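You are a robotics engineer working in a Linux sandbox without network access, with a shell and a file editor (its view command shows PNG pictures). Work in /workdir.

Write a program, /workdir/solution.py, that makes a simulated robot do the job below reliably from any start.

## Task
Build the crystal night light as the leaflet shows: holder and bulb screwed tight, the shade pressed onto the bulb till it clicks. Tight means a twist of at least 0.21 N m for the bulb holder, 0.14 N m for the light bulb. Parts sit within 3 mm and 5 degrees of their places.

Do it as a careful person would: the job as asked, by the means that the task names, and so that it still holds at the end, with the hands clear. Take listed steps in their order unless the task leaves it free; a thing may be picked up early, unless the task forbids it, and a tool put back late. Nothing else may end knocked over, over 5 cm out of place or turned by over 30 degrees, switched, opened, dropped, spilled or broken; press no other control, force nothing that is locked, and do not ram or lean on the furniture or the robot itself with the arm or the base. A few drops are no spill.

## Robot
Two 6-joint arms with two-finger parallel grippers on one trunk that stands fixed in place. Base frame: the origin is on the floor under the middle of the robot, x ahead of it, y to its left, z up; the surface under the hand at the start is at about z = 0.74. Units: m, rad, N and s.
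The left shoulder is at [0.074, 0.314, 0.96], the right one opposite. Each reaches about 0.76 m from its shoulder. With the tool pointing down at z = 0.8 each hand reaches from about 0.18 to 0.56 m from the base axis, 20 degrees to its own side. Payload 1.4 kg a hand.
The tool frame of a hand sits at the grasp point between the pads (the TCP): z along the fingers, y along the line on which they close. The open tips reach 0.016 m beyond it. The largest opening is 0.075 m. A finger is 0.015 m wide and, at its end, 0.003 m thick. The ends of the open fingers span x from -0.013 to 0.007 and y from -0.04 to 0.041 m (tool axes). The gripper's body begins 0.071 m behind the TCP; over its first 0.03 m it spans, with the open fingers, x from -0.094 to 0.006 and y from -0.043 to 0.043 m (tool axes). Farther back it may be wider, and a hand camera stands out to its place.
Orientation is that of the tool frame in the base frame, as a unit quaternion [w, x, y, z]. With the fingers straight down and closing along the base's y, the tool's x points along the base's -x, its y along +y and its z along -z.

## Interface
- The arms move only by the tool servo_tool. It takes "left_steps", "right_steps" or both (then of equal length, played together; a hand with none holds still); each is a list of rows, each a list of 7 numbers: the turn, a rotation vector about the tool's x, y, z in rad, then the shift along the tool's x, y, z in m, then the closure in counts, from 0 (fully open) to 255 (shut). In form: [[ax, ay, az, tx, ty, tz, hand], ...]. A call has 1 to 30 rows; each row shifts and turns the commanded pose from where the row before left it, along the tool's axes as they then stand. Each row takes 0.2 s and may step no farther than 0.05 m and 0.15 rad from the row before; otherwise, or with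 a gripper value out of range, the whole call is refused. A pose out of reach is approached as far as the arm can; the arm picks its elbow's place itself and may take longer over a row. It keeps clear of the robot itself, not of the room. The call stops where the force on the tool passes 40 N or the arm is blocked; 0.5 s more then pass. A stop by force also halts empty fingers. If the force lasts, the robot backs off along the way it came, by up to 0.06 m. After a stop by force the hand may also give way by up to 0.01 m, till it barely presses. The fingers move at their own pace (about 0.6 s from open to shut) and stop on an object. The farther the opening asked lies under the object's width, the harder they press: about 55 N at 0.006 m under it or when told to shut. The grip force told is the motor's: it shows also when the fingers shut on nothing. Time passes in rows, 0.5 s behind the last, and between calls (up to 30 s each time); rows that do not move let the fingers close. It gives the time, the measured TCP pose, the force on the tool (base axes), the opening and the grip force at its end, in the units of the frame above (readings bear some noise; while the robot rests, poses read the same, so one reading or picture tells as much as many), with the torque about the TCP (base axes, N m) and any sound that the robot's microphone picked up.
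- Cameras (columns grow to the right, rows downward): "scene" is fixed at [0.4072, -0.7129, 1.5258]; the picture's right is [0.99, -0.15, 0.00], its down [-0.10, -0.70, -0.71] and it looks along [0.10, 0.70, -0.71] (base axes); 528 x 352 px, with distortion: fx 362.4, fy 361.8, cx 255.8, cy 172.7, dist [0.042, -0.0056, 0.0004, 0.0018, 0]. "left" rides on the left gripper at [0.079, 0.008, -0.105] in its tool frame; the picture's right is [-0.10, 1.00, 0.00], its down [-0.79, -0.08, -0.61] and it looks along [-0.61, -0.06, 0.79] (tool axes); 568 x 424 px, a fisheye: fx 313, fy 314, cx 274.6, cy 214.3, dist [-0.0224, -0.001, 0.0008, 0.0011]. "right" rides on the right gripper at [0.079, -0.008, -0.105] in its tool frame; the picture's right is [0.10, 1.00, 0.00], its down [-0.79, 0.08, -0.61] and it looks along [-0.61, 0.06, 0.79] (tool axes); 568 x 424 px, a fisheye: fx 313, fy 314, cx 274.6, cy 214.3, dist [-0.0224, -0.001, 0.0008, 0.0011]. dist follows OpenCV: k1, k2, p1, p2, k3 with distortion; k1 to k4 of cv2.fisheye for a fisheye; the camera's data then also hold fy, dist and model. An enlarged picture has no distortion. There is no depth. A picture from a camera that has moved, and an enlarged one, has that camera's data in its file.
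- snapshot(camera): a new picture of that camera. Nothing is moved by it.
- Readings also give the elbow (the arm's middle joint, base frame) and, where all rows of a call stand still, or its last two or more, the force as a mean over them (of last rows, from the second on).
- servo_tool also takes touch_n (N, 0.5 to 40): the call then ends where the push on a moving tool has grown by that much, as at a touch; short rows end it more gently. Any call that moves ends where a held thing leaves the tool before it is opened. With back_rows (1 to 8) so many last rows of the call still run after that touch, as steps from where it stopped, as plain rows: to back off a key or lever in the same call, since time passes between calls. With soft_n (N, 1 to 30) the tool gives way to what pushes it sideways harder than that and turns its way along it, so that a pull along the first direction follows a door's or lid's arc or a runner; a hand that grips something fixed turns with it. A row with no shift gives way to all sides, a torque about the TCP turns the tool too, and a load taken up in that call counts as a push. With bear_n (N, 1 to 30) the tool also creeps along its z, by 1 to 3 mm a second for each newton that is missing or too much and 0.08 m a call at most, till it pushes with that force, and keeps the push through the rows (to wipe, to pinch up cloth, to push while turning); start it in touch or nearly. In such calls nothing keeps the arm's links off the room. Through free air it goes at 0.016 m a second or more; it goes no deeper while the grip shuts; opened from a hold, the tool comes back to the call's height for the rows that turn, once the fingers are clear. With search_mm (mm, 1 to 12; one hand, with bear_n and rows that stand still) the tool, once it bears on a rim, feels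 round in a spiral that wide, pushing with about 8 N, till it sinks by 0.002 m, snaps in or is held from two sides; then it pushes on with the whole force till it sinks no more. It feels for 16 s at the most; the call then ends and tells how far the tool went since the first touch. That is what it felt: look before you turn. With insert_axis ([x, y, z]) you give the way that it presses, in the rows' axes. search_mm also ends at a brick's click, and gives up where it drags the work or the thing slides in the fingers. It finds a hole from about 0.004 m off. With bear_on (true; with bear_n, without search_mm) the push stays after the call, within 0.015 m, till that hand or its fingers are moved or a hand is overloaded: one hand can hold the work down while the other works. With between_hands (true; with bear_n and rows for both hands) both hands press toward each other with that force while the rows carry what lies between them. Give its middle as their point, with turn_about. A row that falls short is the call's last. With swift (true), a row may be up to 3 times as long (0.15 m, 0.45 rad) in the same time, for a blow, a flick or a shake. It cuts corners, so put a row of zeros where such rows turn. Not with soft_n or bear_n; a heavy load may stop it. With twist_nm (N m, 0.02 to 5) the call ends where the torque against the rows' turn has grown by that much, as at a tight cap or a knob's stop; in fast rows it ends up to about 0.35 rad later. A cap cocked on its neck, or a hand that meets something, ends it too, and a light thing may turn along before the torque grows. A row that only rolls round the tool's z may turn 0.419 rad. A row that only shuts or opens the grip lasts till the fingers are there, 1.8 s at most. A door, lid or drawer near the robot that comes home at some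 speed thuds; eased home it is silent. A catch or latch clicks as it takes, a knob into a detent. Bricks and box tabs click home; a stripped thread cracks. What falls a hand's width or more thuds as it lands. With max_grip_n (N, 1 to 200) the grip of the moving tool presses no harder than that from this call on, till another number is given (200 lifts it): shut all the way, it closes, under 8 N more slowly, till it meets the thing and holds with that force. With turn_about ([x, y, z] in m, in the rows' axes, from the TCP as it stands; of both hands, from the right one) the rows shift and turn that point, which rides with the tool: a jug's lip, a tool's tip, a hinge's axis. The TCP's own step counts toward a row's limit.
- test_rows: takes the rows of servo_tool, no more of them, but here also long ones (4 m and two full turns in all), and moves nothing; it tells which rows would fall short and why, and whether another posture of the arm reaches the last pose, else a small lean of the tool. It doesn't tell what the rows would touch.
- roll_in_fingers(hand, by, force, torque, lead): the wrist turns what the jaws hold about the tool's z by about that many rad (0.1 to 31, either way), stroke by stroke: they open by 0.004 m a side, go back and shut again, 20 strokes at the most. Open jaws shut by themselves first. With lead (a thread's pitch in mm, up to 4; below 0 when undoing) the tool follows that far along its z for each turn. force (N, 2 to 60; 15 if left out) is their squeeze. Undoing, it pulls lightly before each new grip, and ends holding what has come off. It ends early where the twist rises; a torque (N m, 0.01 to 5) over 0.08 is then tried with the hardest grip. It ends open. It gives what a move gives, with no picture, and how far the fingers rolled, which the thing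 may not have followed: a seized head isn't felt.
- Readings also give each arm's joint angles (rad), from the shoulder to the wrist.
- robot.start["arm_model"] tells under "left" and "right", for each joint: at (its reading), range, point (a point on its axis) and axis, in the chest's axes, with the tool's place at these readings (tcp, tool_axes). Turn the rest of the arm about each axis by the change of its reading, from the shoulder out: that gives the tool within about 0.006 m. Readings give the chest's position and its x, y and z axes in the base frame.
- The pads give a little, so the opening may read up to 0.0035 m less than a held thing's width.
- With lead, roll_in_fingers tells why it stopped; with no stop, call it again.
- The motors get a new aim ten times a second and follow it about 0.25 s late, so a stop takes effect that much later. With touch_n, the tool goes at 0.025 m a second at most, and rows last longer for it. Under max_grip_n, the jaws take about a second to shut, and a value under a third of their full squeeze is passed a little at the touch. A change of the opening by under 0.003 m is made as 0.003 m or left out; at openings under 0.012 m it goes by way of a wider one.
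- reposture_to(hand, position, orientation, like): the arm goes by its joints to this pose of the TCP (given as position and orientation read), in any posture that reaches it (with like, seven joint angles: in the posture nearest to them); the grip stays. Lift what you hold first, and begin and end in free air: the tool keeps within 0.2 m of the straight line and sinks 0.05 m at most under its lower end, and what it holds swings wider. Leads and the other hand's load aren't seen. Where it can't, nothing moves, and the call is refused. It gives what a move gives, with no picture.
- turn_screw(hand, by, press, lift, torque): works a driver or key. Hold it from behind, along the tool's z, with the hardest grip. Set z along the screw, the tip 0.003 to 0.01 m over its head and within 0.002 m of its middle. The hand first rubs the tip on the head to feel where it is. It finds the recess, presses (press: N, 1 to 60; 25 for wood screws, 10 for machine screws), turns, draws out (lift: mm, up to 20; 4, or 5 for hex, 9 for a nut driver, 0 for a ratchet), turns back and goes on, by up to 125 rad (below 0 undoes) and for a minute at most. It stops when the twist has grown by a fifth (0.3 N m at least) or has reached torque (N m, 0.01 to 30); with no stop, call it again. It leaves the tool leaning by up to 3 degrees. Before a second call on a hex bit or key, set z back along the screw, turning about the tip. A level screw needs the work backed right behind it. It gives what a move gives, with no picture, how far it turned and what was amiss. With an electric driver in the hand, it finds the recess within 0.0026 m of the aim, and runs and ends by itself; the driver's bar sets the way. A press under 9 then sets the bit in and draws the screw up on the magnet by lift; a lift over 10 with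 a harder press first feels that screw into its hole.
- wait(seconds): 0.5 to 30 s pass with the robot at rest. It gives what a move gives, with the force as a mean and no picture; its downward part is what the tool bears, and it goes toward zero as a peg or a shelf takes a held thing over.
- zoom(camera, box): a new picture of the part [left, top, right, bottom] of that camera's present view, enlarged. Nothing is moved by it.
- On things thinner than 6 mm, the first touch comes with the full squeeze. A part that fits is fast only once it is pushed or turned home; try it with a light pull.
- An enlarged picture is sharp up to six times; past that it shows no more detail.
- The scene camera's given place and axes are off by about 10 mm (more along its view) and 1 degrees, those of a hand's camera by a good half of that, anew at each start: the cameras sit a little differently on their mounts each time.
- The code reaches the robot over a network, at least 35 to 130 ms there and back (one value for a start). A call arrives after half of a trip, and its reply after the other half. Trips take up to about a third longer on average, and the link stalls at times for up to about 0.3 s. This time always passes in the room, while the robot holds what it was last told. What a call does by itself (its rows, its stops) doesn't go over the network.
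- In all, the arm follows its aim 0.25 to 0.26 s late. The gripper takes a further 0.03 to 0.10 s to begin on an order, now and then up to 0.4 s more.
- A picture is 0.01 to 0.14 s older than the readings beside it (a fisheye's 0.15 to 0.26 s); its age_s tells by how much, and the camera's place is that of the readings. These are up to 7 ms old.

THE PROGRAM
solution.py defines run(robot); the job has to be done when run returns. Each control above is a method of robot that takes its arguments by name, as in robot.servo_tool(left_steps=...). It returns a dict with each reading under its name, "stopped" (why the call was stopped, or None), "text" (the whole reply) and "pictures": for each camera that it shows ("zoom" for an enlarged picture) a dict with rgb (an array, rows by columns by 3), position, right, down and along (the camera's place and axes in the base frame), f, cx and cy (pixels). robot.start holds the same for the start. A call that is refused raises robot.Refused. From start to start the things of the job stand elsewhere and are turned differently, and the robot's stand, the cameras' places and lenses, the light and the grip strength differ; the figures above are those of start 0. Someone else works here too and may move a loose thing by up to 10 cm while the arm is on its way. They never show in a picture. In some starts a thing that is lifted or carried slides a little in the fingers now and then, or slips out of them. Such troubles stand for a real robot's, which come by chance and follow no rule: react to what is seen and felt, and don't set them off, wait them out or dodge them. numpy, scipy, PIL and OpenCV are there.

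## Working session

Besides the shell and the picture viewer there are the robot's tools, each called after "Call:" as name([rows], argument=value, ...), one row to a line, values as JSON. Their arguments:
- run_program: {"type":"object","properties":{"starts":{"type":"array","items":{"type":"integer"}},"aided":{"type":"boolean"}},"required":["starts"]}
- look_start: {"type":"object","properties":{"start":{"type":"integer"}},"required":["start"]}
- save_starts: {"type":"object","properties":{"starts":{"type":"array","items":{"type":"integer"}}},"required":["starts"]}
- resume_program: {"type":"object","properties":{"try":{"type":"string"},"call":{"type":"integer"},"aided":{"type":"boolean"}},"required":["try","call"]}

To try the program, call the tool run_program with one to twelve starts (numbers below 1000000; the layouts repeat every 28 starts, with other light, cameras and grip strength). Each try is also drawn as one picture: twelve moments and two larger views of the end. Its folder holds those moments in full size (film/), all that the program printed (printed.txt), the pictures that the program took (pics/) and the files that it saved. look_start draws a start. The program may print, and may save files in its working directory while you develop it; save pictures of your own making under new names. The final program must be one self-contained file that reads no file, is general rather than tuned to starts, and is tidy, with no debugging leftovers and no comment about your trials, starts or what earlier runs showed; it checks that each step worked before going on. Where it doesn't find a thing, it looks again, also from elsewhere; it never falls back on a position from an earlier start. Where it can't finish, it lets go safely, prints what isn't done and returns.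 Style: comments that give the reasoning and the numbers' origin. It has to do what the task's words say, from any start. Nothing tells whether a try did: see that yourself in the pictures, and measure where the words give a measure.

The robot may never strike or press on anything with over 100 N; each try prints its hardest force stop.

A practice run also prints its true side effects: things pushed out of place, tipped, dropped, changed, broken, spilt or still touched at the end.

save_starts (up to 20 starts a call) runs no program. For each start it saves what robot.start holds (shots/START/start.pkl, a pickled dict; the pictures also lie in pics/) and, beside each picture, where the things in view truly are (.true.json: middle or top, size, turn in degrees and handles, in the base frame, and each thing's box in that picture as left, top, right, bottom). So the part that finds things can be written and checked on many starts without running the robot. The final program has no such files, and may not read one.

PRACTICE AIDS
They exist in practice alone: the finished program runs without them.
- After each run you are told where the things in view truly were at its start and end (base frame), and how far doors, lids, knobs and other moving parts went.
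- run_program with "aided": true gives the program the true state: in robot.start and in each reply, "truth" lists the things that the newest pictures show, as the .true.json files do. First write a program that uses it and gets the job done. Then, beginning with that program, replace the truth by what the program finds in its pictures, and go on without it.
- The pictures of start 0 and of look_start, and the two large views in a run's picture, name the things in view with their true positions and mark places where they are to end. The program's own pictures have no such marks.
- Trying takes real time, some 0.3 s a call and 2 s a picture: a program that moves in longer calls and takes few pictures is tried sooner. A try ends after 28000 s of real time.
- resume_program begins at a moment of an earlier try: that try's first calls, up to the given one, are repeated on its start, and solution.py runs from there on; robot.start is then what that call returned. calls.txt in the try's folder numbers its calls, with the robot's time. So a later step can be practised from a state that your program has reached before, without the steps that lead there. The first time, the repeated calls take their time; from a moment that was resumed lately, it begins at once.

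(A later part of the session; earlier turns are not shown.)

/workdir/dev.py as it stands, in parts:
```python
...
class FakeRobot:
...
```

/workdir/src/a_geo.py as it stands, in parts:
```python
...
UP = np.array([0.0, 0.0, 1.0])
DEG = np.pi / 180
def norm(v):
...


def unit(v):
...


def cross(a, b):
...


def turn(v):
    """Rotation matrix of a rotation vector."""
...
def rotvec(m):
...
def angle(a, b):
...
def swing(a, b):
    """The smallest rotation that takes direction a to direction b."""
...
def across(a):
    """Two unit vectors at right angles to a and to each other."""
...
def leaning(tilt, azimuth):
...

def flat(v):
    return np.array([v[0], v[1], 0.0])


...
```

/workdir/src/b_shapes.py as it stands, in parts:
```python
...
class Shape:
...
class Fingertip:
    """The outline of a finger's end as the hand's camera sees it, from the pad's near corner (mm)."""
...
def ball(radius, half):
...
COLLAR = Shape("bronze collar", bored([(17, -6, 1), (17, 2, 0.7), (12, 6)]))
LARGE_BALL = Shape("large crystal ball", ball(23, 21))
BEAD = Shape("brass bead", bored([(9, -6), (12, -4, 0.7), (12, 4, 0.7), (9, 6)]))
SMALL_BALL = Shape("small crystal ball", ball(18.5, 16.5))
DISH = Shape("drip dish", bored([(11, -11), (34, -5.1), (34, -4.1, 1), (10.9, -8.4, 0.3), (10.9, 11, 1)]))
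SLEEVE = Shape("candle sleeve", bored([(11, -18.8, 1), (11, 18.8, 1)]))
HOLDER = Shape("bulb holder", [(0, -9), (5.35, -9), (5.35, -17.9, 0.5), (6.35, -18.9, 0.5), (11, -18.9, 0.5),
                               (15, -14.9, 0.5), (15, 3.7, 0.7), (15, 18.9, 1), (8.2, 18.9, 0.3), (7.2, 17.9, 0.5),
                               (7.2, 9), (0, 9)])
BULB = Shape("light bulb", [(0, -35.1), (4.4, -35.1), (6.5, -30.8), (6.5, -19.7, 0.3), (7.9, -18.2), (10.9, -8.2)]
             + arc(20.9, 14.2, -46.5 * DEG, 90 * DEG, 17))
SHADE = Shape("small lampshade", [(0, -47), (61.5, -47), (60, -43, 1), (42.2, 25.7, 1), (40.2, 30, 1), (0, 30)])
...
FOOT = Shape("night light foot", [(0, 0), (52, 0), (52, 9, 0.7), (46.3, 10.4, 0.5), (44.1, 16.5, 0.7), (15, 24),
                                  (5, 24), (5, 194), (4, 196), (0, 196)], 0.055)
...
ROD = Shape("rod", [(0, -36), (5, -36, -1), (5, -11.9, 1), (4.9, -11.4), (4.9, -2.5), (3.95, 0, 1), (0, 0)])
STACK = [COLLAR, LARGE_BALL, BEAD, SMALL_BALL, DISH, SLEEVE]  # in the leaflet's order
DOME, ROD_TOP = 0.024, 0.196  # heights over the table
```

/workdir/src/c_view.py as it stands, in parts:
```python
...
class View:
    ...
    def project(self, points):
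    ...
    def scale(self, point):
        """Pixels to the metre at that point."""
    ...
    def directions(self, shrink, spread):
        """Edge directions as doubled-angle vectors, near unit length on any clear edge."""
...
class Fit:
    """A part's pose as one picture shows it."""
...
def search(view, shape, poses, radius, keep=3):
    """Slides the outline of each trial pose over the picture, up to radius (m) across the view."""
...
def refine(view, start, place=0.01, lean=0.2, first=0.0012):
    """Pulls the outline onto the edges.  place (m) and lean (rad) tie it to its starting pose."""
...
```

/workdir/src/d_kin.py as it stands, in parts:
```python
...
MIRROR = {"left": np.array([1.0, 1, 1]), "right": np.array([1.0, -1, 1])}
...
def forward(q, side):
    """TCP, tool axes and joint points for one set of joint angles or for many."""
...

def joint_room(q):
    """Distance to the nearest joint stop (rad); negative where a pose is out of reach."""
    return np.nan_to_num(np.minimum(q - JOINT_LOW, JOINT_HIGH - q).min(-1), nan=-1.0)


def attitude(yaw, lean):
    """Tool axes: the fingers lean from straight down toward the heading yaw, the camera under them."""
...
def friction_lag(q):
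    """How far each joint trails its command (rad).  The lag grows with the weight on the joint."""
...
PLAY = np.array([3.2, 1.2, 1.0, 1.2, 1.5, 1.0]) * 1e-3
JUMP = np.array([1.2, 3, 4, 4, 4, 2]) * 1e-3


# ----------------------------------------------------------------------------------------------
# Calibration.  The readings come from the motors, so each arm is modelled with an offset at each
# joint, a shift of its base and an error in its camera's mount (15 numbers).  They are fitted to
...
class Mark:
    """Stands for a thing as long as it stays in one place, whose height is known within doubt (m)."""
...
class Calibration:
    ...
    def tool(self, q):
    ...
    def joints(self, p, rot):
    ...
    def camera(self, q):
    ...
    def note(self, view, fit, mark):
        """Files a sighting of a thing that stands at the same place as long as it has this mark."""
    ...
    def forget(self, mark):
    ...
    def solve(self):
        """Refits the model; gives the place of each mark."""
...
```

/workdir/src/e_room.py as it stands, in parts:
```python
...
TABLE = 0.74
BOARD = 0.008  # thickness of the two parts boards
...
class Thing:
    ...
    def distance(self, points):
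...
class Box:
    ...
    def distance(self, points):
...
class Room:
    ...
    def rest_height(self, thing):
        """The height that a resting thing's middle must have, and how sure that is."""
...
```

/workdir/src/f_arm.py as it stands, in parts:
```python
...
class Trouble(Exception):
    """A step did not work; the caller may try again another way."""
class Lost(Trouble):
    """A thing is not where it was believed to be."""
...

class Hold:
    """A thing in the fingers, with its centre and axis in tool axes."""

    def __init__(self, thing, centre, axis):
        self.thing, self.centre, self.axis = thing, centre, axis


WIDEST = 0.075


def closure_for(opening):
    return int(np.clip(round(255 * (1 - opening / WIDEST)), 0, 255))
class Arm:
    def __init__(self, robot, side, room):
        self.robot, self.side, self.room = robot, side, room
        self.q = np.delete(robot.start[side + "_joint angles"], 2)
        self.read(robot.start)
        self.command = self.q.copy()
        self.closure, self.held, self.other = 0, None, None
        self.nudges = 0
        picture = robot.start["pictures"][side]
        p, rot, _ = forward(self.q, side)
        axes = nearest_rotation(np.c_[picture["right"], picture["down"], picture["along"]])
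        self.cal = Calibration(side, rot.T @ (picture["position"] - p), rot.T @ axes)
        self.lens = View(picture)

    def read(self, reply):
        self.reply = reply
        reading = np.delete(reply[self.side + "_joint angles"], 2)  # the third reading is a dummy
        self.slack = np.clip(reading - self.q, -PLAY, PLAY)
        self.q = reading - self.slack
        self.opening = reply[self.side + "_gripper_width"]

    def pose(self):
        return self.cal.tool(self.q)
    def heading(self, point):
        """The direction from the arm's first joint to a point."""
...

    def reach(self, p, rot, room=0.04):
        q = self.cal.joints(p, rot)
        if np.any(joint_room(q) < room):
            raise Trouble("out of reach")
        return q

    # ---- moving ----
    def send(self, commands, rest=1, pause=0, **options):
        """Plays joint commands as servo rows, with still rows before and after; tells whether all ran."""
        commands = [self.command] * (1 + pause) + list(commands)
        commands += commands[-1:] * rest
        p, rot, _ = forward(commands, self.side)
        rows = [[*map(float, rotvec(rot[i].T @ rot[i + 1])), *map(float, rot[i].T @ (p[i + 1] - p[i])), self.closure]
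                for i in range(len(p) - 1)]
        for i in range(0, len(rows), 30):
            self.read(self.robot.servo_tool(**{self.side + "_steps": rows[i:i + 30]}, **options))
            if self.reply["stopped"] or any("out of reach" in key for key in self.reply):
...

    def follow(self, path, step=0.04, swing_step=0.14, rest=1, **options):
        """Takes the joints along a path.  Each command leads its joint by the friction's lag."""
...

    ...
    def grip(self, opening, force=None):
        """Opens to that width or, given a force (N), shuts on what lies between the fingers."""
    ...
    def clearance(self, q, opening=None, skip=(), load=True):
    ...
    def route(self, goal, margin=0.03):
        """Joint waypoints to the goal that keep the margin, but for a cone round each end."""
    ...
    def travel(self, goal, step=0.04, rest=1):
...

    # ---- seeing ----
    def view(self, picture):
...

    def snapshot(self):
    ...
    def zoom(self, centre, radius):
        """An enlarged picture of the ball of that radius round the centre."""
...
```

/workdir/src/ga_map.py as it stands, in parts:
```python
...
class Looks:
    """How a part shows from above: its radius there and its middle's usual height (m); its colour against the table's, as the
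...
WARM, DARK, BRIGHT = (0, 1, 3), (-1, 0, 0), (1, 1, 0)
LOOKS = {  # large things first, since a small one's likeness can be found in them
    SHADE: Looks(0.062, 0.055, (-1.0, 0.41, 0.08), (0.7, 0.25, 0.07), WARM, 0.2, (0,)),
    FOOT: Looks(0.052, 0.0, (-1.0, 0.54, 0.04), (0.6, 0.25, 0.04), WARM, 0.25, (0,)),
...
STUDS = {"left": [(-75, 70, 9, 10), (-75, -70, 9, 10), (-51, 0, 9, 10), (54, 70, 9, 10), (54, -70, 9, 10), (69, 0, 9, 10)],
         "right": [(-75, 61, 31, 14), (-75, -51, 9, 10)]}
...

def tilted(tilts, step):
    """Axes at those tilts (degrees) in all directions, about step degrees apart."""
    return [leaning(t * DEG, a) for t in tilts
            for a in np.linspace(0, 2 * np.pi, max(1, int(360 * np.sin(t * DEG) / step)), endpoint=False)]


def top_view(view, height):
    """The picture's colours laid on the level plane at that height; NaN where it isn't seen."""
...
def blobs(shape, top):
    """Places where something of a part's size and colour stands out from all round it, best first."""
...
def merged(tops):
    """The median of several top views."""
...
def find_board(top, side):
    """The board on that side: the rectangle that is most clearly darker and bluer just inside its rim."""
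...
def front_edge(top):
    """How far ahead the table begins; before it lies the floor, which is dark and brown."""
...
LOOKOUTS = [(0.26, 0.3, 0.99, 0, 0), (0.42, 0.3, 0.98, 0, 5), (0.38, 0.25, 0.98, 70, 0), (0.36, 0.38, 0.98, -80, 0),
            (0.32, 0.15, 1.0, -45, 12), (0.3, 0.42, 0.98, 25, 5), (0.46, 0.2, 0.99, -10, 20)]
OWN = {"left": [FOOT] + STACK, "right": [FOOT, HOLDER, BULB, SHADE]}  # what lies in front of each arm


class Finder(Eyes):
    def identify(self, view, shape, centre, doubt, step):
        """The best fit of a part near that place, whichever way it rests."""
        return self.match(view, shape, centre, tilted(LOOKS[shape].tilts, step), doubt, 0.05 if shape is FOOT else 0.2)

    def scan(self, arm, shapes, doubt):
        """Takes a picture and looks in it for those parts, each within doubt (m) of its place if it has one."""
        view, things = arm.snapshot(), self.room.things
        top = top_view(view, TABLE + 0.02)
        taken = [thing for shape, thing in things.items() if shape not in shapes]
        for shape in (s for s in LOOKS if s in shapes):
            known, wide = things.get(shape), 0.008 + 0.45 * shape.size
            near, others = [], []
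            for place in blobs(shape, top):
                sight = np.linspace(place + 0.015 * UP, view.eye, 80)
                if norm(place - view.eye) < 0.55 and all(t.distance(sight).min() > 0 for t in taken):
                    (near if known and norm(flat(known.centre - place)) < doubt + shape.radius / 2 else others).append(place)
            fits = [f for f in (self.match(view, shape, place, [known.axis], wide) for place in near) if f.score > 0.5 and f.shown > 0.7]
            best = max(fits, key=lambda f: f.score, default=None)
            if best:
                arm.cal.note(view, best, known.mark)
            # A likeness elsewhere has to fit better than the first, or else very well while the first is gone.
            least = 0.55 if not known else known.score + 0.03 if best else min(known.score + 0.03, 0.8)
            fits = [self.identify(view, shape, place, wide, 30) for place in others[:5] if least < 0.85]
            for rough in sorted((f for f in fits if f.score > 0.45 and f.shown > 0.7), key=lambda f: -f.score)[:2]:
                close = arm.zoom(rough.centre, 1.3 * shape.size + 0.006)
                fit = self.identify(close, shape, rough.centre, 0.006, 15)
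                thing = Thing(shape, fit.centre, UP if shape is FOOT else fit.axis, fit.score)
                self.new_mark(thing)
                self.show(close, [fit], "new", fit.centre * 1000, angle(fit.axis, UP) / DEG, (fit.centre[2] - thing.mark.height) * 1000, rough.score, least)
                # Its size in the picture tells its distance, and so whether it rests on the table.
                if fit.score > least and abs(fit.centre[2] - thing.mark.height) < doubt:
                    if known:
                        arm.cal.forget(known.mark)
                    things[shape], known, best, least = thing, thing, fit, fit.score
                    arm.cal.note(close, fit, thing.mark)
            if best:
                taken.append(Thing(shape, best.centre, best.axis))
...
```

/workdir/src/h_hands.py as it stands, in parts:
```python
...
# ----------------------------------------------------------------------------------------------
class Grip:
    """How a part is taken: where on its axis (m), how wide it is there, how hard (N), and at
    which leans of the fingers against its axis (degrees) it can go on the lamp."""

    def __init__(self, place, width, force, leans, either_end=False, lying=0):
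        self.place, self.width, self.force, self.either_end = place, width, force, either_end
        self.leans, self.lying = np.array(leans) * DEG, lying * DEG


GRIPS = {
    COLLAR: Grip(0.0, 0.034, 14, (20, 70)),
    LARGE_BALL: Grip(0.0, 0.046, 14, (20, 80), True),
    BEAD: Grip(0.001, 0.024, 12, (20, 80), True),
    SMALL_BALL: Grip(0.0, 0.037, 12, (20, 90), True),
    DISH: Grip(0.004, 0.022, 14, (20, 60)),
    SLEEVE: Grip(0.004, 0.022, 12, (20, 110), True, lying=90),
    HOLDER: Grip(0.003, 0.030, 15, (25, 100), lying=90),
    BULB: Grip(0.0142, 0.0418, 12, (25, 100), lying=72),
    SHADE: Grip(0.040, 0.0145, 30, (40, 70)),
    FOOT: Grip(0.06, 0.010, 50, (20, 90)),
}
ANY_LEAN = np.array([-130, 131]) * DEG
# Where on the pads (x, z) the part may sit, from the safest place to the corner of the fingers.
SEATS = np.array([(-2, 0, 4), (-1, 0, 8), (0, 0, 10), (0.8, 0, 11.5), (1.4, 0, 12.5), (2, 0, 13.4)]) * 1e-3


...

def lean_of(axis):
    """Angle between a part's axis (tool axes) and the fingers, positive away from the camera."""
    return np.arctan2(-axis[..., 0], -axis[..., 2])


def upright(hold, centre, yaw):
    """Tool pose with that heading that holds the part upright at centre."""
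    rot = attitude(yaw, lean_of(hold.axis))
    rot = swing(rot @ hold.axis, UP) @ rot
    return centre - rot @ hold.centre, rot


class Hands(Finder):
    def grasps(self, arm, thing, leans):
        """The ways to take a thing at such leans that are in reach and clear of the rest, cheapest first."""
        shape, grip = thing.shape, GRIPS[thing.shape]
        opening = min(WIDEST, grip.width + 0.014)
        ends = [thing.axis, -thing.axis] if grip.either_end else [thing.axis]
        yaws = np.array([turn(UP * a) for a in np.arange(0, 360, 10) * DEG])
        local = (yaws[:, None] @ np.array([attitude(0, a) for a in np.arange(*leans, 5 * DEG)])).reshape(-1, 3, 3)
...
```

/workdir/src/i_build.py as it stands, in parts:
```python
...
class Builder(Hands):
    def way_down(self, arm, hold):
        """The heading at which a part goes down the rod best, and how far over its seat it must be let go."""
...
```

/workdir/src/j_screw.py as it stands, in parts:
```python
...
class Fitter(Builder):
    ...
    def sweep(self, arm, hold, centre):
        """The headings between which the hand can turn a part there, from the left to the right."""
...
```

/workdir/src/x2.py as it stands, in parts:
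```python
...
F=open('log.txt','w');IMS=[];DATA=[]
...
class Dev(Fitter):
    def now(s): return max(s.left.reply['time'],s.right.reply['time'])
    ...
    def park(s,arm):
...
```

```bash
cd /workdir
cat > t32.py <<'E'
from dev import *
j=Fitter(FakeRobot(19));L,R=j.left,j.right
for a in (L,R):
    m=MIRROR[a.side];a.q=a.cal.joints(np.array([.25,.52,1.0])*m,attitude(.8*m[1],.5))
def H(shape,lean,seat=(0,0,.007)):
    ax=attitude(0,lean*DEG).T@UP;return Hold(Thing(shape,UP,UP),np.array(seat)-GRIPS[shape].place*ax,ax)
def room(arm,h,c,rng=40):
    return max(joint_room(arm.cal.joints(*upright(h,c,arm.heading(c)+y*DEG))) for y in range(-rng,rng+1,10))
print('r  holder sweeps(25,35,45)  bulb(35,45,55,65) | set-on room holder 45/60/90, bulb 45/60/90 | shade carry room 45,55,65 | press room 20,25,30,35 | thread top 30,45,60')
for r in np.arange(.3,.61,.03):
    c=np.array([.06,-.3,0])+r*leaning(np.pi/2,.7)
    sw=lambda s,l,z:'%3.0f'%(-np.diff(j.sweep(R,H(s,l),c+z*UP))[0]/DEG)
    print('%.2f'%r,*[sw(HOLDER,l,.945) for l in (25,35,45)],'|',*[sw(BULB,l,.985) for l in (35,45,55,65)],'|',*['%5.2f'%room(R,H(HOLDER,l),c+.972*UP) for l in (45,60,90)],*['%5.2f'%room(R,H(BULB,l),c+1.012*UP) for l in (45,60,90)],'|',*['%5.2f'%room(R,H(SHADE,l),c+1.08*UP) for l in (45,55,65)],'|',*['%5.2f'%room(R,H(SHADE,l),c+1.006*UP,60) for l in (20,25,30,35)],'|',*['%5.2f'%room(R,H(SLEEVE,l),c+.98*UP) for l in (30,45,60)])
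print('steady clearance mm (best over yaw, lean 70-84) / collar seat gap')
for x in np.arange(.24,.5,.03):
    row=[]
    for y in np.arange(.16,-.17,-.04):
        c=np.array([x,y,.869]);best=-1
        for lean in (70,76,82):
            for dy in range(-60,61,10):
                p,rot=upright(H(LARGE_BALL,lean),c,L.heading(c)+dy*DEG);q=L.cal.joints(p-np.outer([0,.06],unit(flat(rot[:,2]))),np.array([rot]*2))
                if joint_room(q).min()>.08: best=max(best,L.clearance(q,.075).min())
        j.room.things={FOOT:Thing(FOOT,[x,y,TABLE],UP)};g=j.way_down(L,H(COLLAR,40));j.room.things={}
        row.append('%4.0f/%2.0f'%(max(best*1000,-99),g[2]*1000 if g[0]<9 else -1))
    print('%.2f'%x,*row)
E
python3 t32.py
```

```text
r  holder sweeps(25,35,45)  bulb(35,45,55,65) | set-on room holder 45/60/90, bulb 45/60/90 | shade carry room 45,55,65 | press room 20,25,30,35 | thread top 30,45,60
0.30 150 150 150 | 150 150 150 100 |  0.82  0.66  0.15  0.86  0.77  0.25 |  0.51  0.73  0.91 |  0.28  0.38  0.48  0.58 |  0.72  0.85  0.66
0.33 150 150 150 | 150 150 150 110 |  0.89  0.69  0.24  0.90  0.83  0.32 |  0.54  0.78  1.01 |  0.27  0.38  0.49  0.60 |  0.74  0.93  0.69
0.36 150 150 150 | 150 150 150 110 |  0.99  0.72  0.34  0.94  0.89  0.38 |  0.57  0.82  1.07 |  0.25  0.37  0.50  0.62 |  0.74  0.97  0.75
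0.39 150 150 150 | 150 150 150 110 |  1.03  0.81  0.36  0.95  0.91  0.45 |  0.57  0.85  1.13 |  0.21  0.35  0.48  0.62 |  0.74  1.06  0.84
0.42 150 150 150 | 140 150 150 120 |  1.11  0.92  0.39  0.96  1.01  0.55 |  0.57  0.87  1.16 |  0.14  0.31  0.46  0.60 |  0.71  1.13  0.92
0.45 150 150 150 | 140 140 140 120 |  1.15  0.95  0.43  0.95  1.11  0.64 |  0.55  0.87  1.17 | -0.01  0.23  0.41  0.57 |  0.68  1.12  0.98
0.48 140 150 150 | 120 130 140 120 |  1.13  1.07  0.47  0.93  1.19  0.66 |  0.50  0.85  1.18 | -1.00 -1.00  0.32  0.51 |  0.62  1.09  1.10
0.51 100 130 140 | 100 120 130 120 |  1.09  1.16  0.52  0.89  1.31  0.69 |  0.40  0.82  1.17 | -1.00 -1.00 -1.00  0.42 |  0.54  1.06  1.18
0.54  10 100 120 |  60 100 120 120 |  1.04  1.30  0.57  0.83  1.35  0.72 | -1.00  0.77  1.14 | -1.00 -1.00 -1.00 -1.00 |  0.39  1.00  1.33
0.57   0  60 100 |   0  80 100 120 |  0.96  1.44  0.59  0.73  1.31  0.77 | -1.00  0.66  1.10 | -1.00 -1.00 -1.00 -1.00 | -1.00  0.93  1.46
0.60   0   0  70 |   0  40  80 110 |  0.86  1.40  0.66 -1.00  1.23  0.82 | -1.00 -1.00  0.93 | -1.00 -1.00 -1.00 -1.00 | -1.00  0.81  1.38
steady clearance mm (best over yaw, lean 70-84) / collar seat gap
0.24  -99/ 2   27/ 2   31/ 2   31/ 2   33/ 2   34/ 2   35/ 2   35/ 2   36/ 2
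0.27   24/ 2   53/ 2   57/ 2   61/ 2   61/ 2   62/ 2   63/ 2   63/ 2   64/ 2
0.30   63/ 2   71/ 2   71/ 2   71/ 2   71/ 2   71/ 2   71/ 2   71/ 2   71/ 2
0.33   71/ 2   71/ 2   71/ 2   71/ 2   71/ 2   71/ 2   71/ 2   71/ 2   71/ 2
0.36   71/ 2   71/ 2   71/ 2   71/ 2   71/ 2   71/ 2   71/ 2   71/ 2   71/ 2
0.39   71/ 2   71/ 2   71/ 2   71/ 2   71/ 2   71/ 2   71/ 2   71/ 2   71/ 2
0.42   71/ 2   71/ 2   71/ 2   71/ 2   71/ 2   71/ 2   71/ 2   71/ 2   71/ 2
0.45   71/ 2   71/ 2   71/ 2   71/ 2   71/ 2   71/ 2   71/ 2   71/ 2   71/ 2
0.48   71/ 2   71/ 2   71/ 2   71/ 2   71/ 2   71/ 2   71/ 2   71/ 2   71/-1
```

```bash
cd /workdir && cat > t33.py <<'E'
exec(open('t32.py').read().split("print('r ")[0])
def jac(q,side):
    p,rot,_=forward(q,side);J=np.zeros((6,6))
    for i in range(6):
        d=np.zeros(6);d[i]=1e-5;p1,r1,_=forward(q+d,side);J[:3,i]=(p1-p)/1e-5;J[3:,i]=rotvec(r1@rot.T)/1e-5
    return J
K=np.array([80,80,80,10,10,10.])
for r in np.arange(.34,.5,.02):
    c=np.array([.06,-.3,0])+r*leaning(np.pi/2,.7);out=[]
    for l in (22,26,30,34,38,42):
        h=H(SHADE,l);best=(-1,0,0)
        for y in range(-60,61,10):
            y=R.heading(c)+y*DEG;a=joint_room(R.cal.joints(*upright(h,c+1.08*UP,y)));q=R.cal.joints(*upright(h,c+1.006*UP,y))
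            if a>.04 and joint_room(q)>0:
                w=jac(q,'right').T@[0,0,-1,0,0,0]/K;F=np.arange(0,60);lead=np.sign(w)*friction_lag(q)*.8+F[:,None]*w
                ok=(np.abs(lead).max(1)<.235)&(joint_room(q+lead)>.01);best=max(best,(ok.sum()-1,a,round((y-R.heading(c))/DEG)))
        out.append('%2d %.2f %3d |'%best)
    print('%.2f'%r,*out)
E
python3 t33.py; grep -E "press|z 0" runs/035_start19/log.txt | cut -c1-170 | head -30
```

```text
0.34 -1 0.00   0 | 33 0.07   0 | 31 0.07  30 | 31 0.08  40 | 28 0.15  40 | 34 0.09  50 |
0.36 -1 0.00   0 | 33 0.04   0 | 31 0.06 -30 | 31 0.06  40 | 27 0.15  40 | 33 0.08 -50 |
0.38 -1 0.00   0 | -1 0.00   0 | 28 0.09  20 | 26 0.14  30 | 27 0.14  40 | 32 0.07  50 |
0.40 -1 0.00   0 | -1 0.00   0 | 28 0.04 -20 | 26 0.11  30 | 27 0.11  40 | 32 0.04  50 |
0.42 -1 0.00   0 | -1 0.00   0 | -1 0.00   0 | 26 0.05  30 | 27 0.06  40 | 24 0.19  40 |
0.44 -1 0.00   0 | -1 0.00   0 | -1 0.00   0 | 23 0.06  20 | 22 0.14  30 | 24 0.14  40 |
0.46 -1 0.00   0 | -1 0.00   0 | -1 0.00   0 | -1 0.00   0 | 20 0.17  20 | 20 0.24  30 |
0.48 -1 0.00   0 | -1 0.00   0 | -1 0.00   0 | -1 0.00   0 | -1 0.00   0 | 18 0.28  20 |grep: runs/035_start19/log.txt: No such file or directory
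```

```bash
cd /workdir && mkdir -p old && cp -r src old/src_ctx5 && python3 - <<'E'
def sub(path,a,b,n=1):
    s=open(path).read();assert s.count(a)>=1,(path,a);open(path,'w').write(s.replace(a,b) if n==0 else s.replace(a,b,n))
# ---- shapes
sub('src/b_shapes.py','''STACK = [COLLAR, LARGE_BALL, BEAD, SMALL_BALL, DISH, SLEEVE]  # in the leaflet's order
DOME, ROD_TOP = 0.024, 0.196  # heights over the table
''','''SHAFT = Shape("rod", [(0, -15), (5, -15, -1), (5, 15, -1), (0, 15)])
STACK = [COLLAR, LARGE_BALL, BEAD, SMALL_BALL, DISH, SLEEVE]  # in the leaflet's order
BALLS = (LARGE_BALL, SMALL_BALL)
# Heights over the table in the finished lamp (m): the rod's tip, and the middle of each part.
ROD_TOP = 0.196
HEIGHTS = {FOOT: 0.0, COLLAR: 0.030, LARGE_BALL: 0.057, BEAD: 0.084, SMALL_BALL: 0.1065, DISH: 0.134,
           SLEEVE: 0.1638, HOLDER: 0.202, BULB: 0.240, SHADE: 0.266}
''')
# ---- view
s=open('src/c_view.py').read()
s+='''def mouths(view, fit):
    """The likeliest axes of a glass ball.  It bends all lines inside it, but the ring at its bore's
    nearer end shows true, as long as that lies within 54 degrees of the line of sight."""
    shape, toward = fit.shape, unit(view.eye - fit.centre)
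    e = np.array(across(toward))
    axes = np.array(tilted(np.arange(0, 55, 2), 2)) @ np.r_[e, [toward]]
    a, phi = unit(np.cross(axes, e[0])), np.linspace(0, 2 * np.pi, 32, endpoint=False)[:, None]
    out = np.cos(phi) * a[:, None] + np.sin(phi) * np.cross(axes, a)[:, None]
    shrink = max(1, int(view.scale(fit.centre) * 0.00035))
    score = 0
    for radius, height in ((0.0055, shape.top - 0.001), (0.0065, shape.top)):
        u = view.project(fit.centre + axes[:, None] * height + radius * out)
        x, y = np.moveaxis(unit(np.roll(u, 1, 1) - np.roll(u, -1, 1)), 2, 0)
        field = cv2.remap(view.directions(shrink, 1.0), (u / shrink).astype(np.float32), None, cv2.INTER_LINEAR)
        score = score + np.mean(field[..., 0] * (y * y - x * x) - field[..., 1] * 2 * x * y, 1) / 2
    found = []
    while len(found) < 4:
        found.append(Fit(shape, fit.centre, axes[score.argmax()], score.max()))
        score[axes @ found[-1].axis > np.cos(25 * DEG)] = -1
    return found


'''
open('src/c_view.py','w').write(s)
t='''def tilted(tilts, step):
    """Axes at those tilts (degrees) in all directions, about step degrees apart."""
    return [leaning(t * DEG, a) for t in tilts
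            for a in np.linspace(0, 2 * np.pi, max(1, int(360 * np.sin(t * DEG) / step)), endpoint=False)]


'''
sub('src/ga_map.py',t,'');sub('src/a_geo.py','def flat(v):',t+'def flat(v):')
sub('src/a_geo.py','''    return np.array([v[0], v[1], 0.0])''','''    return np.asarray(v) * [1.0, 1.0, 0.0]


def over_by(value, limit):
    """By how much a value exceeds a limit, or 0."""
    return np.maximum(value - limit, 0)''')
# ---- kin
sub('src/d_kin.py','''def joint_room(q):''','''def jacobian(q, side):
    """How the TCP shifts and the tool turns with each joint."""
    p, rot, _ = forward(q, side)
    ps, rots, _ = forward(q + 1e-5 * np.eye(6), side)
    return np.c_[ps - p, rotvec(rots @ rot.T)].T / 1e-5


def joint_room(q):''')
sub('src/d_kin.py','''JUMP = np.array([1.2, 3, 4, 4, 4, 2]) * 1e-3
''','''JUMP = np.array([1.2, 3, 4, 4, 4, 2]) * 1e-3
# A joint pulls toward its command like a spring (N m/rad); one that trails by 0.24 rad counts as blocked.
STIFFNESS = np.array([80.0, 80, 80, 10, 10, 10])
MOST_LEAD = 0.225
''')
# ---- arm
sub('src/f_arm.py','''class Hold:''','''class Grip:
    """How a part is taken: where on its axis (m), how wide it is there, how hard (N), at which leans
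    of the fingers against its axis it can go on the lamp, and its tilt when it lies (degrees)."""

    def __init__(self, place, width, force, leans, either_end=False, lying=0):
        self.place, self.width, self.force, self.either_end = place, width, force, either_end
        self.leans, self.lying = np.array(leans) * DEG, lying * DEG
        self.opening = min(WIDEST, width + 0.014)


WIDEST = 0.075
GRIPS = {
    COLLAR: Grip(0.0, 0.034, 14, (20, 70)),
    LARGE_BALL: Grip(0.0, 0.046, 14, (20, 80), True),
    BEAD: Grip(0.001, 0.024, 12, (20, 80), True),
    SMALL_BALL: Grip(0.0, 0.037, 12, (20, 90), True),
    DISH: Grip(0.004, 0.022, 14, (20, 60)),
    SLEEVE: Grip(0.004, 0.022, 12, (20, 110), True, lying=90),
    HOLDER: Grip(0.003, 0.030, 15, (25, 100), lying=90),
    BULB: Grip(0.0142, 0.0418, 12, (25, 100), lying=72),
    SHADE: Grip(0.040, 0.0145, 30, (30, 70)),
}


class Hold:''')
sub('src/f_arm.py','''WIDEST = 0.075


def closure_for''','''def lean_of(axis):
    """Angle between a part's axis (tool axes) and the fingers, positive away from the camera."""
    return np.arctan2(-axis[..., 0], -axis[..., 2])


def hold_at(thing, lean, place, seat):
    """The hold at that lean in which the point at that place on the thing's axis lies at seat (tool axes)."""
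    axis = attitude(0, lean).T @ UP
    return Hold(thing, seat - place * axis, axis)


def upright(hold, centre, yaw):
    """Tool pose with that heading that holds the part upright at centre."""
    rot = attitude(yaw, lean_of(hold.axis))
    rot = swing(rot @ hold.axis, UP) @ rot
    return centre - rot @ hold.centre, rot


def closure_for''')
sub('src/f_arm.py','''        self.q = np.delete(robot.start[side + "_joint angles"], 2)
        self.read(robot.start)''','''        self.q, self.heard = np.delete(robot.start[side + "_joint angles"], 2), ""
        self.read(robot.start)''')
sub('src/f_arm.py','''        self.opening = reply[self.side + "_gripper_width"]
''','''        self.opening = reply[self.side + "_gripper_width"]
        self.heard += str(reply.get("heard") or "")
''')
sub('src/f_arm.py','''    def reach(self, p, rot, room=0.04):''','''    def span(self, points):
        """Distance of points from the first joint's axis."""
        return np.hypot(points[..., 0] - 0.06, points[..., 1] - 0.3 * MIRROR[self.side][1])

    def reach(self, p, rot, room=0.04):''')
s=open('src/f_arm.py').read()
a=s.index('    def send(');b=s.index('    def follow(')
s=s[:a]+'''    def send(self, commands, rest=1, pause=0, may_stop=False, **options):
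        """Plays joint commands as servo rows, with still rows before and after; tells whether all ran."""
        commands = [self.command] * (1 + pause) + list(commands)
        commands += commands[-1:] * rest
        p, rot, _ = forward(commands, self.side)
        rows = [[*map(float, rotvec(rot[i].T @ rot[i + 1])), *map(float, rot[i].T @ (p[i + 1] - p[i])), self.closure]
                for i in range(len(p) - 1)]
        for i in range(0, len(rows), 30):  # a call takes 30 rows
            reply = self.robot.servo_tool(**{self.side + "_steps": rows[i:i + 30]}, **options)
            self.read(reply)
            self.other.read(reply)
            self.command = commands[min(i + 30, len(rows))]
            cut = reply["stopped"] or any("out of reach" in key for key in reply)
            if cut:
                # This sets the commands of both arms to where they stand.
                self.command, self.other.command = self.q.copy(), self.other.q.copy()
            self.feel_load(reply["stopped"] or "")
            if reply["stopped"] and not may_stop:
                raise Trouble("the %s arm was stopped: %s" % (self.side, reply["stopped"]))
            if cut:
                return False
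        return True

    def feel_load(self, stopped):
        """Raises Lost if the thing is no longer between the fingers (whose pads give 3.5 mm)."""
        if self.held and (self.opening < GRIPS[self.held.thing.shape].width - 0.006 or "left the tool" in stopped):
            raise Lost(self.unload().shape)

    def unload(self):
        """Notes that the thing in the hand stays where it is now."""
        hold, (p, rot) = self.held, self.pose()
        hold.thing.centre, hold.thing.axis, self.held = p + rot @ hold.centre, rot @ hold.axis, None
        return hold.thing

    def relax(self):
        """Takes the command back to where the arm stands, so that it no longer pushes."""
        self.send(list(np.linspace(self.command, self.q, 10)[1:]), may_stop=True)

'''+s[b:]
s=s.replace('''    # ---- seeing ----''','''    def park(self):
        """Moves the hand out to the side, well over the table and clear of the other arm."""
        mirror = MIRROR[self.side]
        q = self.reach(np.array([0.25, 0.52, 1.0]) * mirror, attitude(0.8 * mirror[1], 0.5))
        if np.abs(q - self.q).max() > 0.1:
            self.travel(q)

    # ---- seeing ----''')
open('src/f_arm.py','w').write(s)
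E
cat > src/g_eyes.py <<'E'
# ----------------------------------------------------------------------------------------------
# Close looks: at the fingertips, at a thing whose place is about known, at what the hand holds
# ----------------------------------------------------------------------------------------------
class Eyes:
    def __init__(self, robot):
        self.robot, self.room = robot, Room()
        self.left, self.right = Arm(robot, "left", self.room), Arm(robot, "right", self.room)
        self.left.other, self.right.other = self.right, self.left
        self.lamp = [FOOT]  # what has been put together so far

    def say(self, *words):
        pass

    def show(self, view, fits, *words, quiet=False):
        pass

    def truth(self, *shapes):
        pass

    def shift_lamp(self, point):
        """Notes that the lamp's axis runs through that point."""
        for shape in self.lamp:
            thing = self.room.things[shape]
            thing.centre = np.r_[point[:2], thing.centre[2]]

    def find_fingertips(self, arm):
        """Tells the calibration in which directions the camera sees the ends of its own fingers."""
        found = []
        for sign in (-1, 1):
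            corner = Fingertip.CORNER + [0, sign * arm.opening / 2, 0]
            p, rot = arm.pose()
            view = arm.zoom(p + rot @ (corner - [0.005, 0, 0.008]), 0.032)
            (p, rot), view.tool = view.tool, None
            fit = self.match(view, Fingertip(rot, sign), p + rot @ corner, [UP], 0.022, 1e-4)
            self.show(view, [fit], "tip", rot.T @ (fit.centre - p - rot @ corner) * 1000)
            if fit.score < 0.8:
                return
            found.append((corner, unit(fit.centre - view.eye) @ view.axes))
        arm.cal.tips += found

    def close_up(self, arm, shape, centre, doubt):
        """An enlarged picture of a part, which knows the things that may hide some of it."""
        view, things = arm.zoom(centre, 1.1 * shape.size + doubt), dict(self.room.things)
        for hand in (arm, arm.other):
            if hand.held:
                (p, rot), held = hand.pose(), hand.held.thing.shape
                things[held] = Thing(held, p + rot @ hand.held.centre, rot @ hand.held.axis)
        sight, own = np.linspace(view.eye, centre, 30), FOOT if shape in (ROD, SHAFT) else shape
        view.screens = [t for s, t in things.items() if s is not own and t.distance(sight).min() < shape.size]
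        return view

    def match(self, view, shape, centre, axes, doubt, lean=0.15):
        """The best fit of a part that lies within doubt (m) of centre with one of those axes."""
        d = centre - view.eye
        steps = int(doubt / norm(d) / 0.05 + 0.5)
        poses = [(centre + d * 0.05 * k, a) for k in sorted(range(-steps, steps + 1), key=abs) for a in axes]
        fits = [refine(view, f, max(doubt / 2, 0.002), lean) for f in search(view, shape, poses, doubt)]
        return max(fits, key=lambda f: f.score * min(1, f.shown / 0.6), default=Fit(shape, centre, axes[0]))

    def measure(self, arm, thing, doubt=0.008, least=0.5):
        """Looks closely at a thing that stands about where it is believed to, and takes the new pose."""
        shape = thing.shape
        view = self.close_up(arm, shape, thing.centre, doubt)
        tilt_known = shape in self.lamp or shape in BALLS  # a ball's axis doesn't show from the side
        fit = self.match(view, shape, thing.centre, [thing.axis], doubt, 0.03 if tilt_known else 0.15)
        self.show(view, [fit], "measure", (fit.centre - thing.centre) * 1000, angle(fit.axis, thing.axis) / DEG)
        if fit.score < least or fit.shown < 0.35:
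            raise Lost(FOOT if shape in self.lamp else shape)
        thing.centre = fit.centre
        if shape in self.lamp:
            self.shift_lamp(fit.centre)
        elif not tilt_known:
            thing.axis = fit.axis
        return fit

    def find_rod(self, arm, tip, doubt):
        """The place of the rod's tip."""
        view = self.close_up(arm, ROD, tip - 0.014 * UP, doubt)
        fit = self.match(view, ROD, tip, [UP], doubt, 0.02)
        # The long shaft fits at any height, so try several for the tip.
        starts = [Fit(ROD, np.r_[fit.centre[:2], tip[2] + dz], UP) for dz in (-0.003, -0.0015, 0, 0.0015, 0.003)]
        fit = max([fit] + [refine(view, f, 0.003, 0.02) for f in starts], key=lambda f: f.score)
        self.show(view, [fit], "rod", (fit.centre - tip) * 1000, fit.axis[:2] / DEG)
        if fit.score < 0.65:
            raise Lost(FOOT)
        self.shift_lamp(fit.centre)
        return fit.centre

    def check_hold(self, arm, doubt=0.005):
        """Measures how the part sits in the fingers; gives how far it has shifted there."""
        hold, (p, rot) = arm.held, arm.pose()
        shape = hold.thing.shape
        view = arm.zoom(p + rot @ hold.centre, 1.1 * shape.reach + doubt)
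        p, rot = view.tool

        def look(swings, wide):
            return self.match(view, shape, p + rot @ hold.centre, [rot @ turn([0, a, 0]) @ hold.axis for a in swings], wide)

        fit = look((0, -0.15, 0.15), doubt)
        if fit.score < 0.6:  # it may have slid, or swung about the line between the pads
            wide = look(np.arange(-4, 5) * 0.15, 0.012)
            fit = wide if wide.score > fit.score + 0.08 else fit
        centre, axis = rot.T @ (fit.centre - p), rot.T @ fit.axis
        self.show(view, [fit], "hold", (centre - hold.centre) * 1000, angle(axis, hold.axis) / DEG, centre * 1000, lean_of(axis) / DEG, axis[1] / DEG)
        if fit.score < 0.4:
            raise Trouble("the %s is not seen in the fingers" % shape.name)
        shift, hold.centre, hold.axis = norm(centre - hold.centre), centre, axis
        return shift


E
sed -i 's/^ROD = Shape("rod", \(.*\))$/ROD = Shape("rod", \1, 0.02)/' src/b_shapes.py; grep -n "^ROD = " src/b_shapes.py
python3 - <<'E'
s=open('/workdir/src/ga_map.py').read()
s=s.replace('SHADE: Looks(0.062, 0.055, (-1.0, 0.41, 0.08), (0.7, 0.25, 0.07), WARM, 0.2, (0,)),','SHADE: Looks(0.062, 0.055, (-1.0, 0.41, 0.08), (0.7, 0.25, 0.07), WARM, 0.2, (0, 104)),')
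i=s.index('OWN = {')
s=s[:i]+'''OWN = {"left": [FOOT] + STACK, "right": [FOOT, HOLDER, BULB, SHADE]}  # what lies in front of each arm
# More places for a thing that has got away: far ahead, far out, close to the robot and in the middle.
OUTPOSTS = [(0.5, 0.4, 0.98, 15, 20), (0.3, 0.55, 0.98, 60, 10), (0.24, 0.12, 1.0, -70, 5), (0.42, 0.05, 1.01, -35, 25)]
# Leans and headings aside (degrees) for a close look from above and from the side.
FROM_ABOVE = [(10, 0), (5, -70), (5, 70), (25, 0), (25, -50), (25, 50), (40, 0), (45, -70), (45, 70), (45, -35), (45, 35), (55, 0)]
FROM_THE_SIDE = [(50, 0), (50, -40), (50, 40), (60, 0)]


class Finder(Eyes):
    def identify(self, view, shape, centre, doubt, step):
        """The best fit of a part near that place, whichever way it rests."""
        return self.match(view, shape, centre, tilted(LOOKS[shape].tilts, step), doubt, 0.05 if shape is FOOT else 0.2)

    def scan(self, arm, shapes, doubt):
        """Takes a picture and looks in it for those parts, each within doubt (m) of its place if it has one."""
        view, things = arm.snapshot(), self.room.things
        top = top_view(view, TABLE + 0.02)
        taken = [thing for shape, thing in things.items() if shape not in shapes and shape not in self.lamp[1:]]
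        for shape in (s for s in LOOKS if s in shapes):
            known, wide = things.get(shape), 0.008 + 0.45 * shape.size
            near, others = [], []
            for place in blobs(shape, top):
                sight = np.linspace(place + 0.015 * UP, view.eye, 80)
                if norm(place - view.eye) < 0.55 and all(t.distance(sight).min() > 0 for t in taken):
                    (near if known and norm(flat(known.centre - place)) < doubt + shape.radius / 2 else others).append(place)
            fits = [self.match(view, shape, place, [known.axis], wide) for place in near]
            best = max((f for f in fits if f.score > 0.5 and f.shown > 0.7), key=lambda f: f.score, default=None)
            if best:
                arm.cal.note(view, best, known.mark)
            fits = [self.identify(view, shape, place, wide, 30) for place in others[:5] if not best or known.score < 0.68]
            for rough in sorted((f for f in fits if f.score > 0.42 and f.shown > 0.7), key=lambda f: -f.score)[:2]:
                # Likenesses fit with up to 0.57, the parts themselves with 0.6 to 0.9.  One elsewhere has to
                # fit better than the first, unless that is gone and may have been moved there.
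                moved = known and not best and norm(known.centre - rough.centre) < 0.13
                least = 0.6 if moved else known.score + 0.03 if known else 0.48 if shape is FOOT else 0.56
                close = arm.zoom(rough.centre, 1.3 * shape.size + 0.006)
                fit = self.identify(close, shape, rough.centre, 0.005 + 0.15 * shape.size, 15)
                thing = Thing(shape, fit.centre, UP if shape is FOOT else fit.axis, fit.score)
                thing.mark = Mark(*self.room.rest_height(thing))
                self.show(close, [fit], "new", fit.centre * 1000, angle(fit.axis, UP) / DEG, (fit.centre[2] - thing.mark.height) * 1000, rough.score, least)
                # Its size in the picture tells its distance, and so whether it rests on the table.
                if fit.score > least and abs(fit.centre[2] - thing.mark.height) < doubt:
                    if known:
                        arm.cal.forget(known.mark)
                    things[shape], known, best = thing, thing, fit
                    arm.cal.note(close, fit, thing.mark)
            if best:
                taken.append(Thing(shape, best.centre, best.axis))
        if FOOT in things:
            self.shift_lamp(things[FOOT].centre)
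        self.show(view, [Fit(t.shape, t.centre, t.axis) for t in taken], "scan", quiet=True)
        return view

    def visit(self, arm, p, rot):
        """Takes the hand to a pose to look from, if it can go there with room to spare."""
        q = arm.cal.joints(p, rot)
        if joint_room(q) < 0.04 or arm.clearance(q) < 0.025:
            return False
        try:
            arm.route(q)
        except Trouble:
            return False
        arm.travel(q, rest=2)
        return True

    def lookouts(self, arm, places, point=None):
        """Takes the hand to each of those lookouts in turn; given a point, to those that face it first."""
        mirror = MIRROR[arm.side]
        poses = [(np.array(place[:3]) * mirror, attitude(place[3] * DEG * mirror[1], place[4] * DEG)) for place in places]
        if point is not None:
            poses.sort(key=lambda pose: angle(pose[1].T @ (point - pose[0]) - arm.cal.eye, CLEAR_SIGHT))
        return (pose for pose in poses if self.visit(arm, *pose))

    def close_looks(self, arm, thing, ways):
        """Takes the camera near to a thing, in each of those ways in turn."""
        for lean, aside in ways:
            rot = attitude(arm.heading(thing.centre) + aside * DEG, lean * DEG)
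            if self.visit(arm, thing.centre - rot @ (arm.cal.eye + (0.16 + 2 * thing.shape.size) * CLEAR_SIGHT), rot):
                yield lean

    def calibrate(self, arm):
        places = arm.cal.solve()
        for thing in self.room.things.values():
            thing.centre = places.get(thing.mark, thing.centre)

    def survey(self, arm):
        """Calibrates the arm and maps its half of the table."""
        views = []
        for _ in self.lookouts(arm, LOOKOUTS):
            if not arm.cal.tips:
                arm.grip(WIDEST)
                self.find_fingertips(arm)
                arm.grip(0)  # shut fingers hide less
                self.calibrate(arm)
            # Errors of 6 degrees misplace a thing by 5 cm at first.
            views.append(self.scan(arm, OWN[arm.side], 0.05 if len(views) < 3 else 0.025))
            self.calibrate(arm)
        if not arm.cal.tips or len(arm.cal.sightings) < 6:
            raise Trouble("the %s camera has seen too little to guide its hand" % arm.side)
        for view in views:
            (view.eye, view.axes), view.tool = arm.cal.camera(view.q), arm.cal.tool(view.q)
        top = merged([top_view(view, TABLE + BOARD / 2) for view in views])
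        board = find_board(top, arm.side)
        self.room.boards.append(board)
        for x, y, width, height in np.array(STUDS[arm.side]) * 1e-3:
            self.room.studs.append(Box(board.centre + board.axes @ [x, y, (BOARD + height) / 2],
                                       [width / 2, width / 2, height / 2], np.arctan2(*board.axes[1::-1, 0])))
        self.room.front = max(self.room.front, front_edge(top))
        for shape in self.room.things.keys() & OWN[arm.side]:
            thing = self.room.things[shape]
            thing.mark.height, thing.mark.doubt = self.room.rest_height(thing)
        self.calibrate(arm)

    def owner(self, shape):
        return self.left if shape in OWN["left"] else self.right

    def locate(self, shape):
        """Searches the table for a thing, beginning where it was last."""
        last, owner = self.room.things.pop(shape, None), self.owner(shape)
        self.say("LOCATE", shape.name)
        try:
            for arm in (owner, owner.other):
                arm.other.park()
                if not arm.held:
                    arm.closure = 255
                for _ in self.lookouts(arm, LOOKOUTS + OUTPOSTS, last and np.r_[last.centre[:2], TABLE]):
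                    self.scan(arm, [shape], 0.025)
                    if shape in self.room.things:
                        return
            raise Trouble("the %s can't be found" % shape.name)
        finally:
            if last:
                self.room.things.setdefault(shape, last)

    def look_round(self, arm, shape):
        """Checks from above that the loose things near a part are still where they were."""
        arm.other.park()
        if shape not in self.room.things:
            self.locate(shape)
        centre = self.room.things[shape].centre
        arm.closure = 255
        if next(self.lookouts(arm, LOOKOUTS, centre), None):
            loose = [s for s, t in self.room.things.items() if s not in self.lamp[1:] and norm(flat(t.centre - centre)) < 0.25]
            self.scan(arm, [s for s in loose if s is not FOOT or len(self.lamp) == 1], 0.025)

    def inspect(self, arm, thing):
        """Looks at a part from near, and from more sides till it is plain which way its axis points."""
        shape, looks = thing.shape, []

        def margin(axis):
            """By how much the fits with that axis beat the others, over all looks."""
            total = 0
            for fits in looks:
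                along = np.array([f.axis @ axis for f in fits])
                same = (np.abs(along) if GRIPS[shape].either_end else along) > np.cos(20 * DEG)
                scores = np.array([f.score for f in fits])
                total += max(scores[same], default=scores.min()) - max(scores[~same], default=0.45)
            return total

        for _ in self.close_looks(arm, thing, FROM_ABOVE):
            view = self.close_up(arm, shape, thing.centre, 0.016)
            fit = self.identify(view, shape, thing.centre, 0.016, 15)
            self.show(view, [fit], "inspect", (fit.centre - thing.centre) * 1000, angle(fit.axis, UP) / DEG, angle(fit.axis, thing.axis) / DEG)
            if fit.score < 0.5:
                if looks:
                    continue
                raise Lost(shape)
            thing.centre = fit.centre
            looks.append(mouths(view, fit) if shape in BALLS else [fit, self.match(view, shape, fit.centre, [-fit.axis], 0.004)])
            best = max((f for fits in looks for f in fits), key=lambda f: margin(f.axis) + 0.01 * f.score)
            thing.axis = best.axis
            self.say("  margin", margin(best.axis), [round(f.score, 2) for f in looks[-1]], angle(best.axis, UP) / DEG)
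            if margin(best.axis) > 0.08 or len(looks) == 6:
                break
        if GRIPS[shape].either_end and thing.axis[2] < 0:
            thing.axis = -thing.axis
        if angle(thing.axis, UP) < 4 * DEG:  # as near as it can be told, it stands flat
            thing.axis = UP


'''
s=s.replace('OWN = {"left"','''CLEAR_SIGHT = leaning(17 * DEG, np.pi)  # the middle of the camera's view past its fingers (tool axes)
OWN = {"left"''')
open('/workdir/src/ga_map.py','w').write(s)
E
```

```text
126:ROD = Shape("rod", [(0, -36), (5, -36, -1), (5, -11.9, 1), (4.9, -11.4), (4.9, -2.5), (3.95, 0, 1), (0, 0)], 0.02)
```

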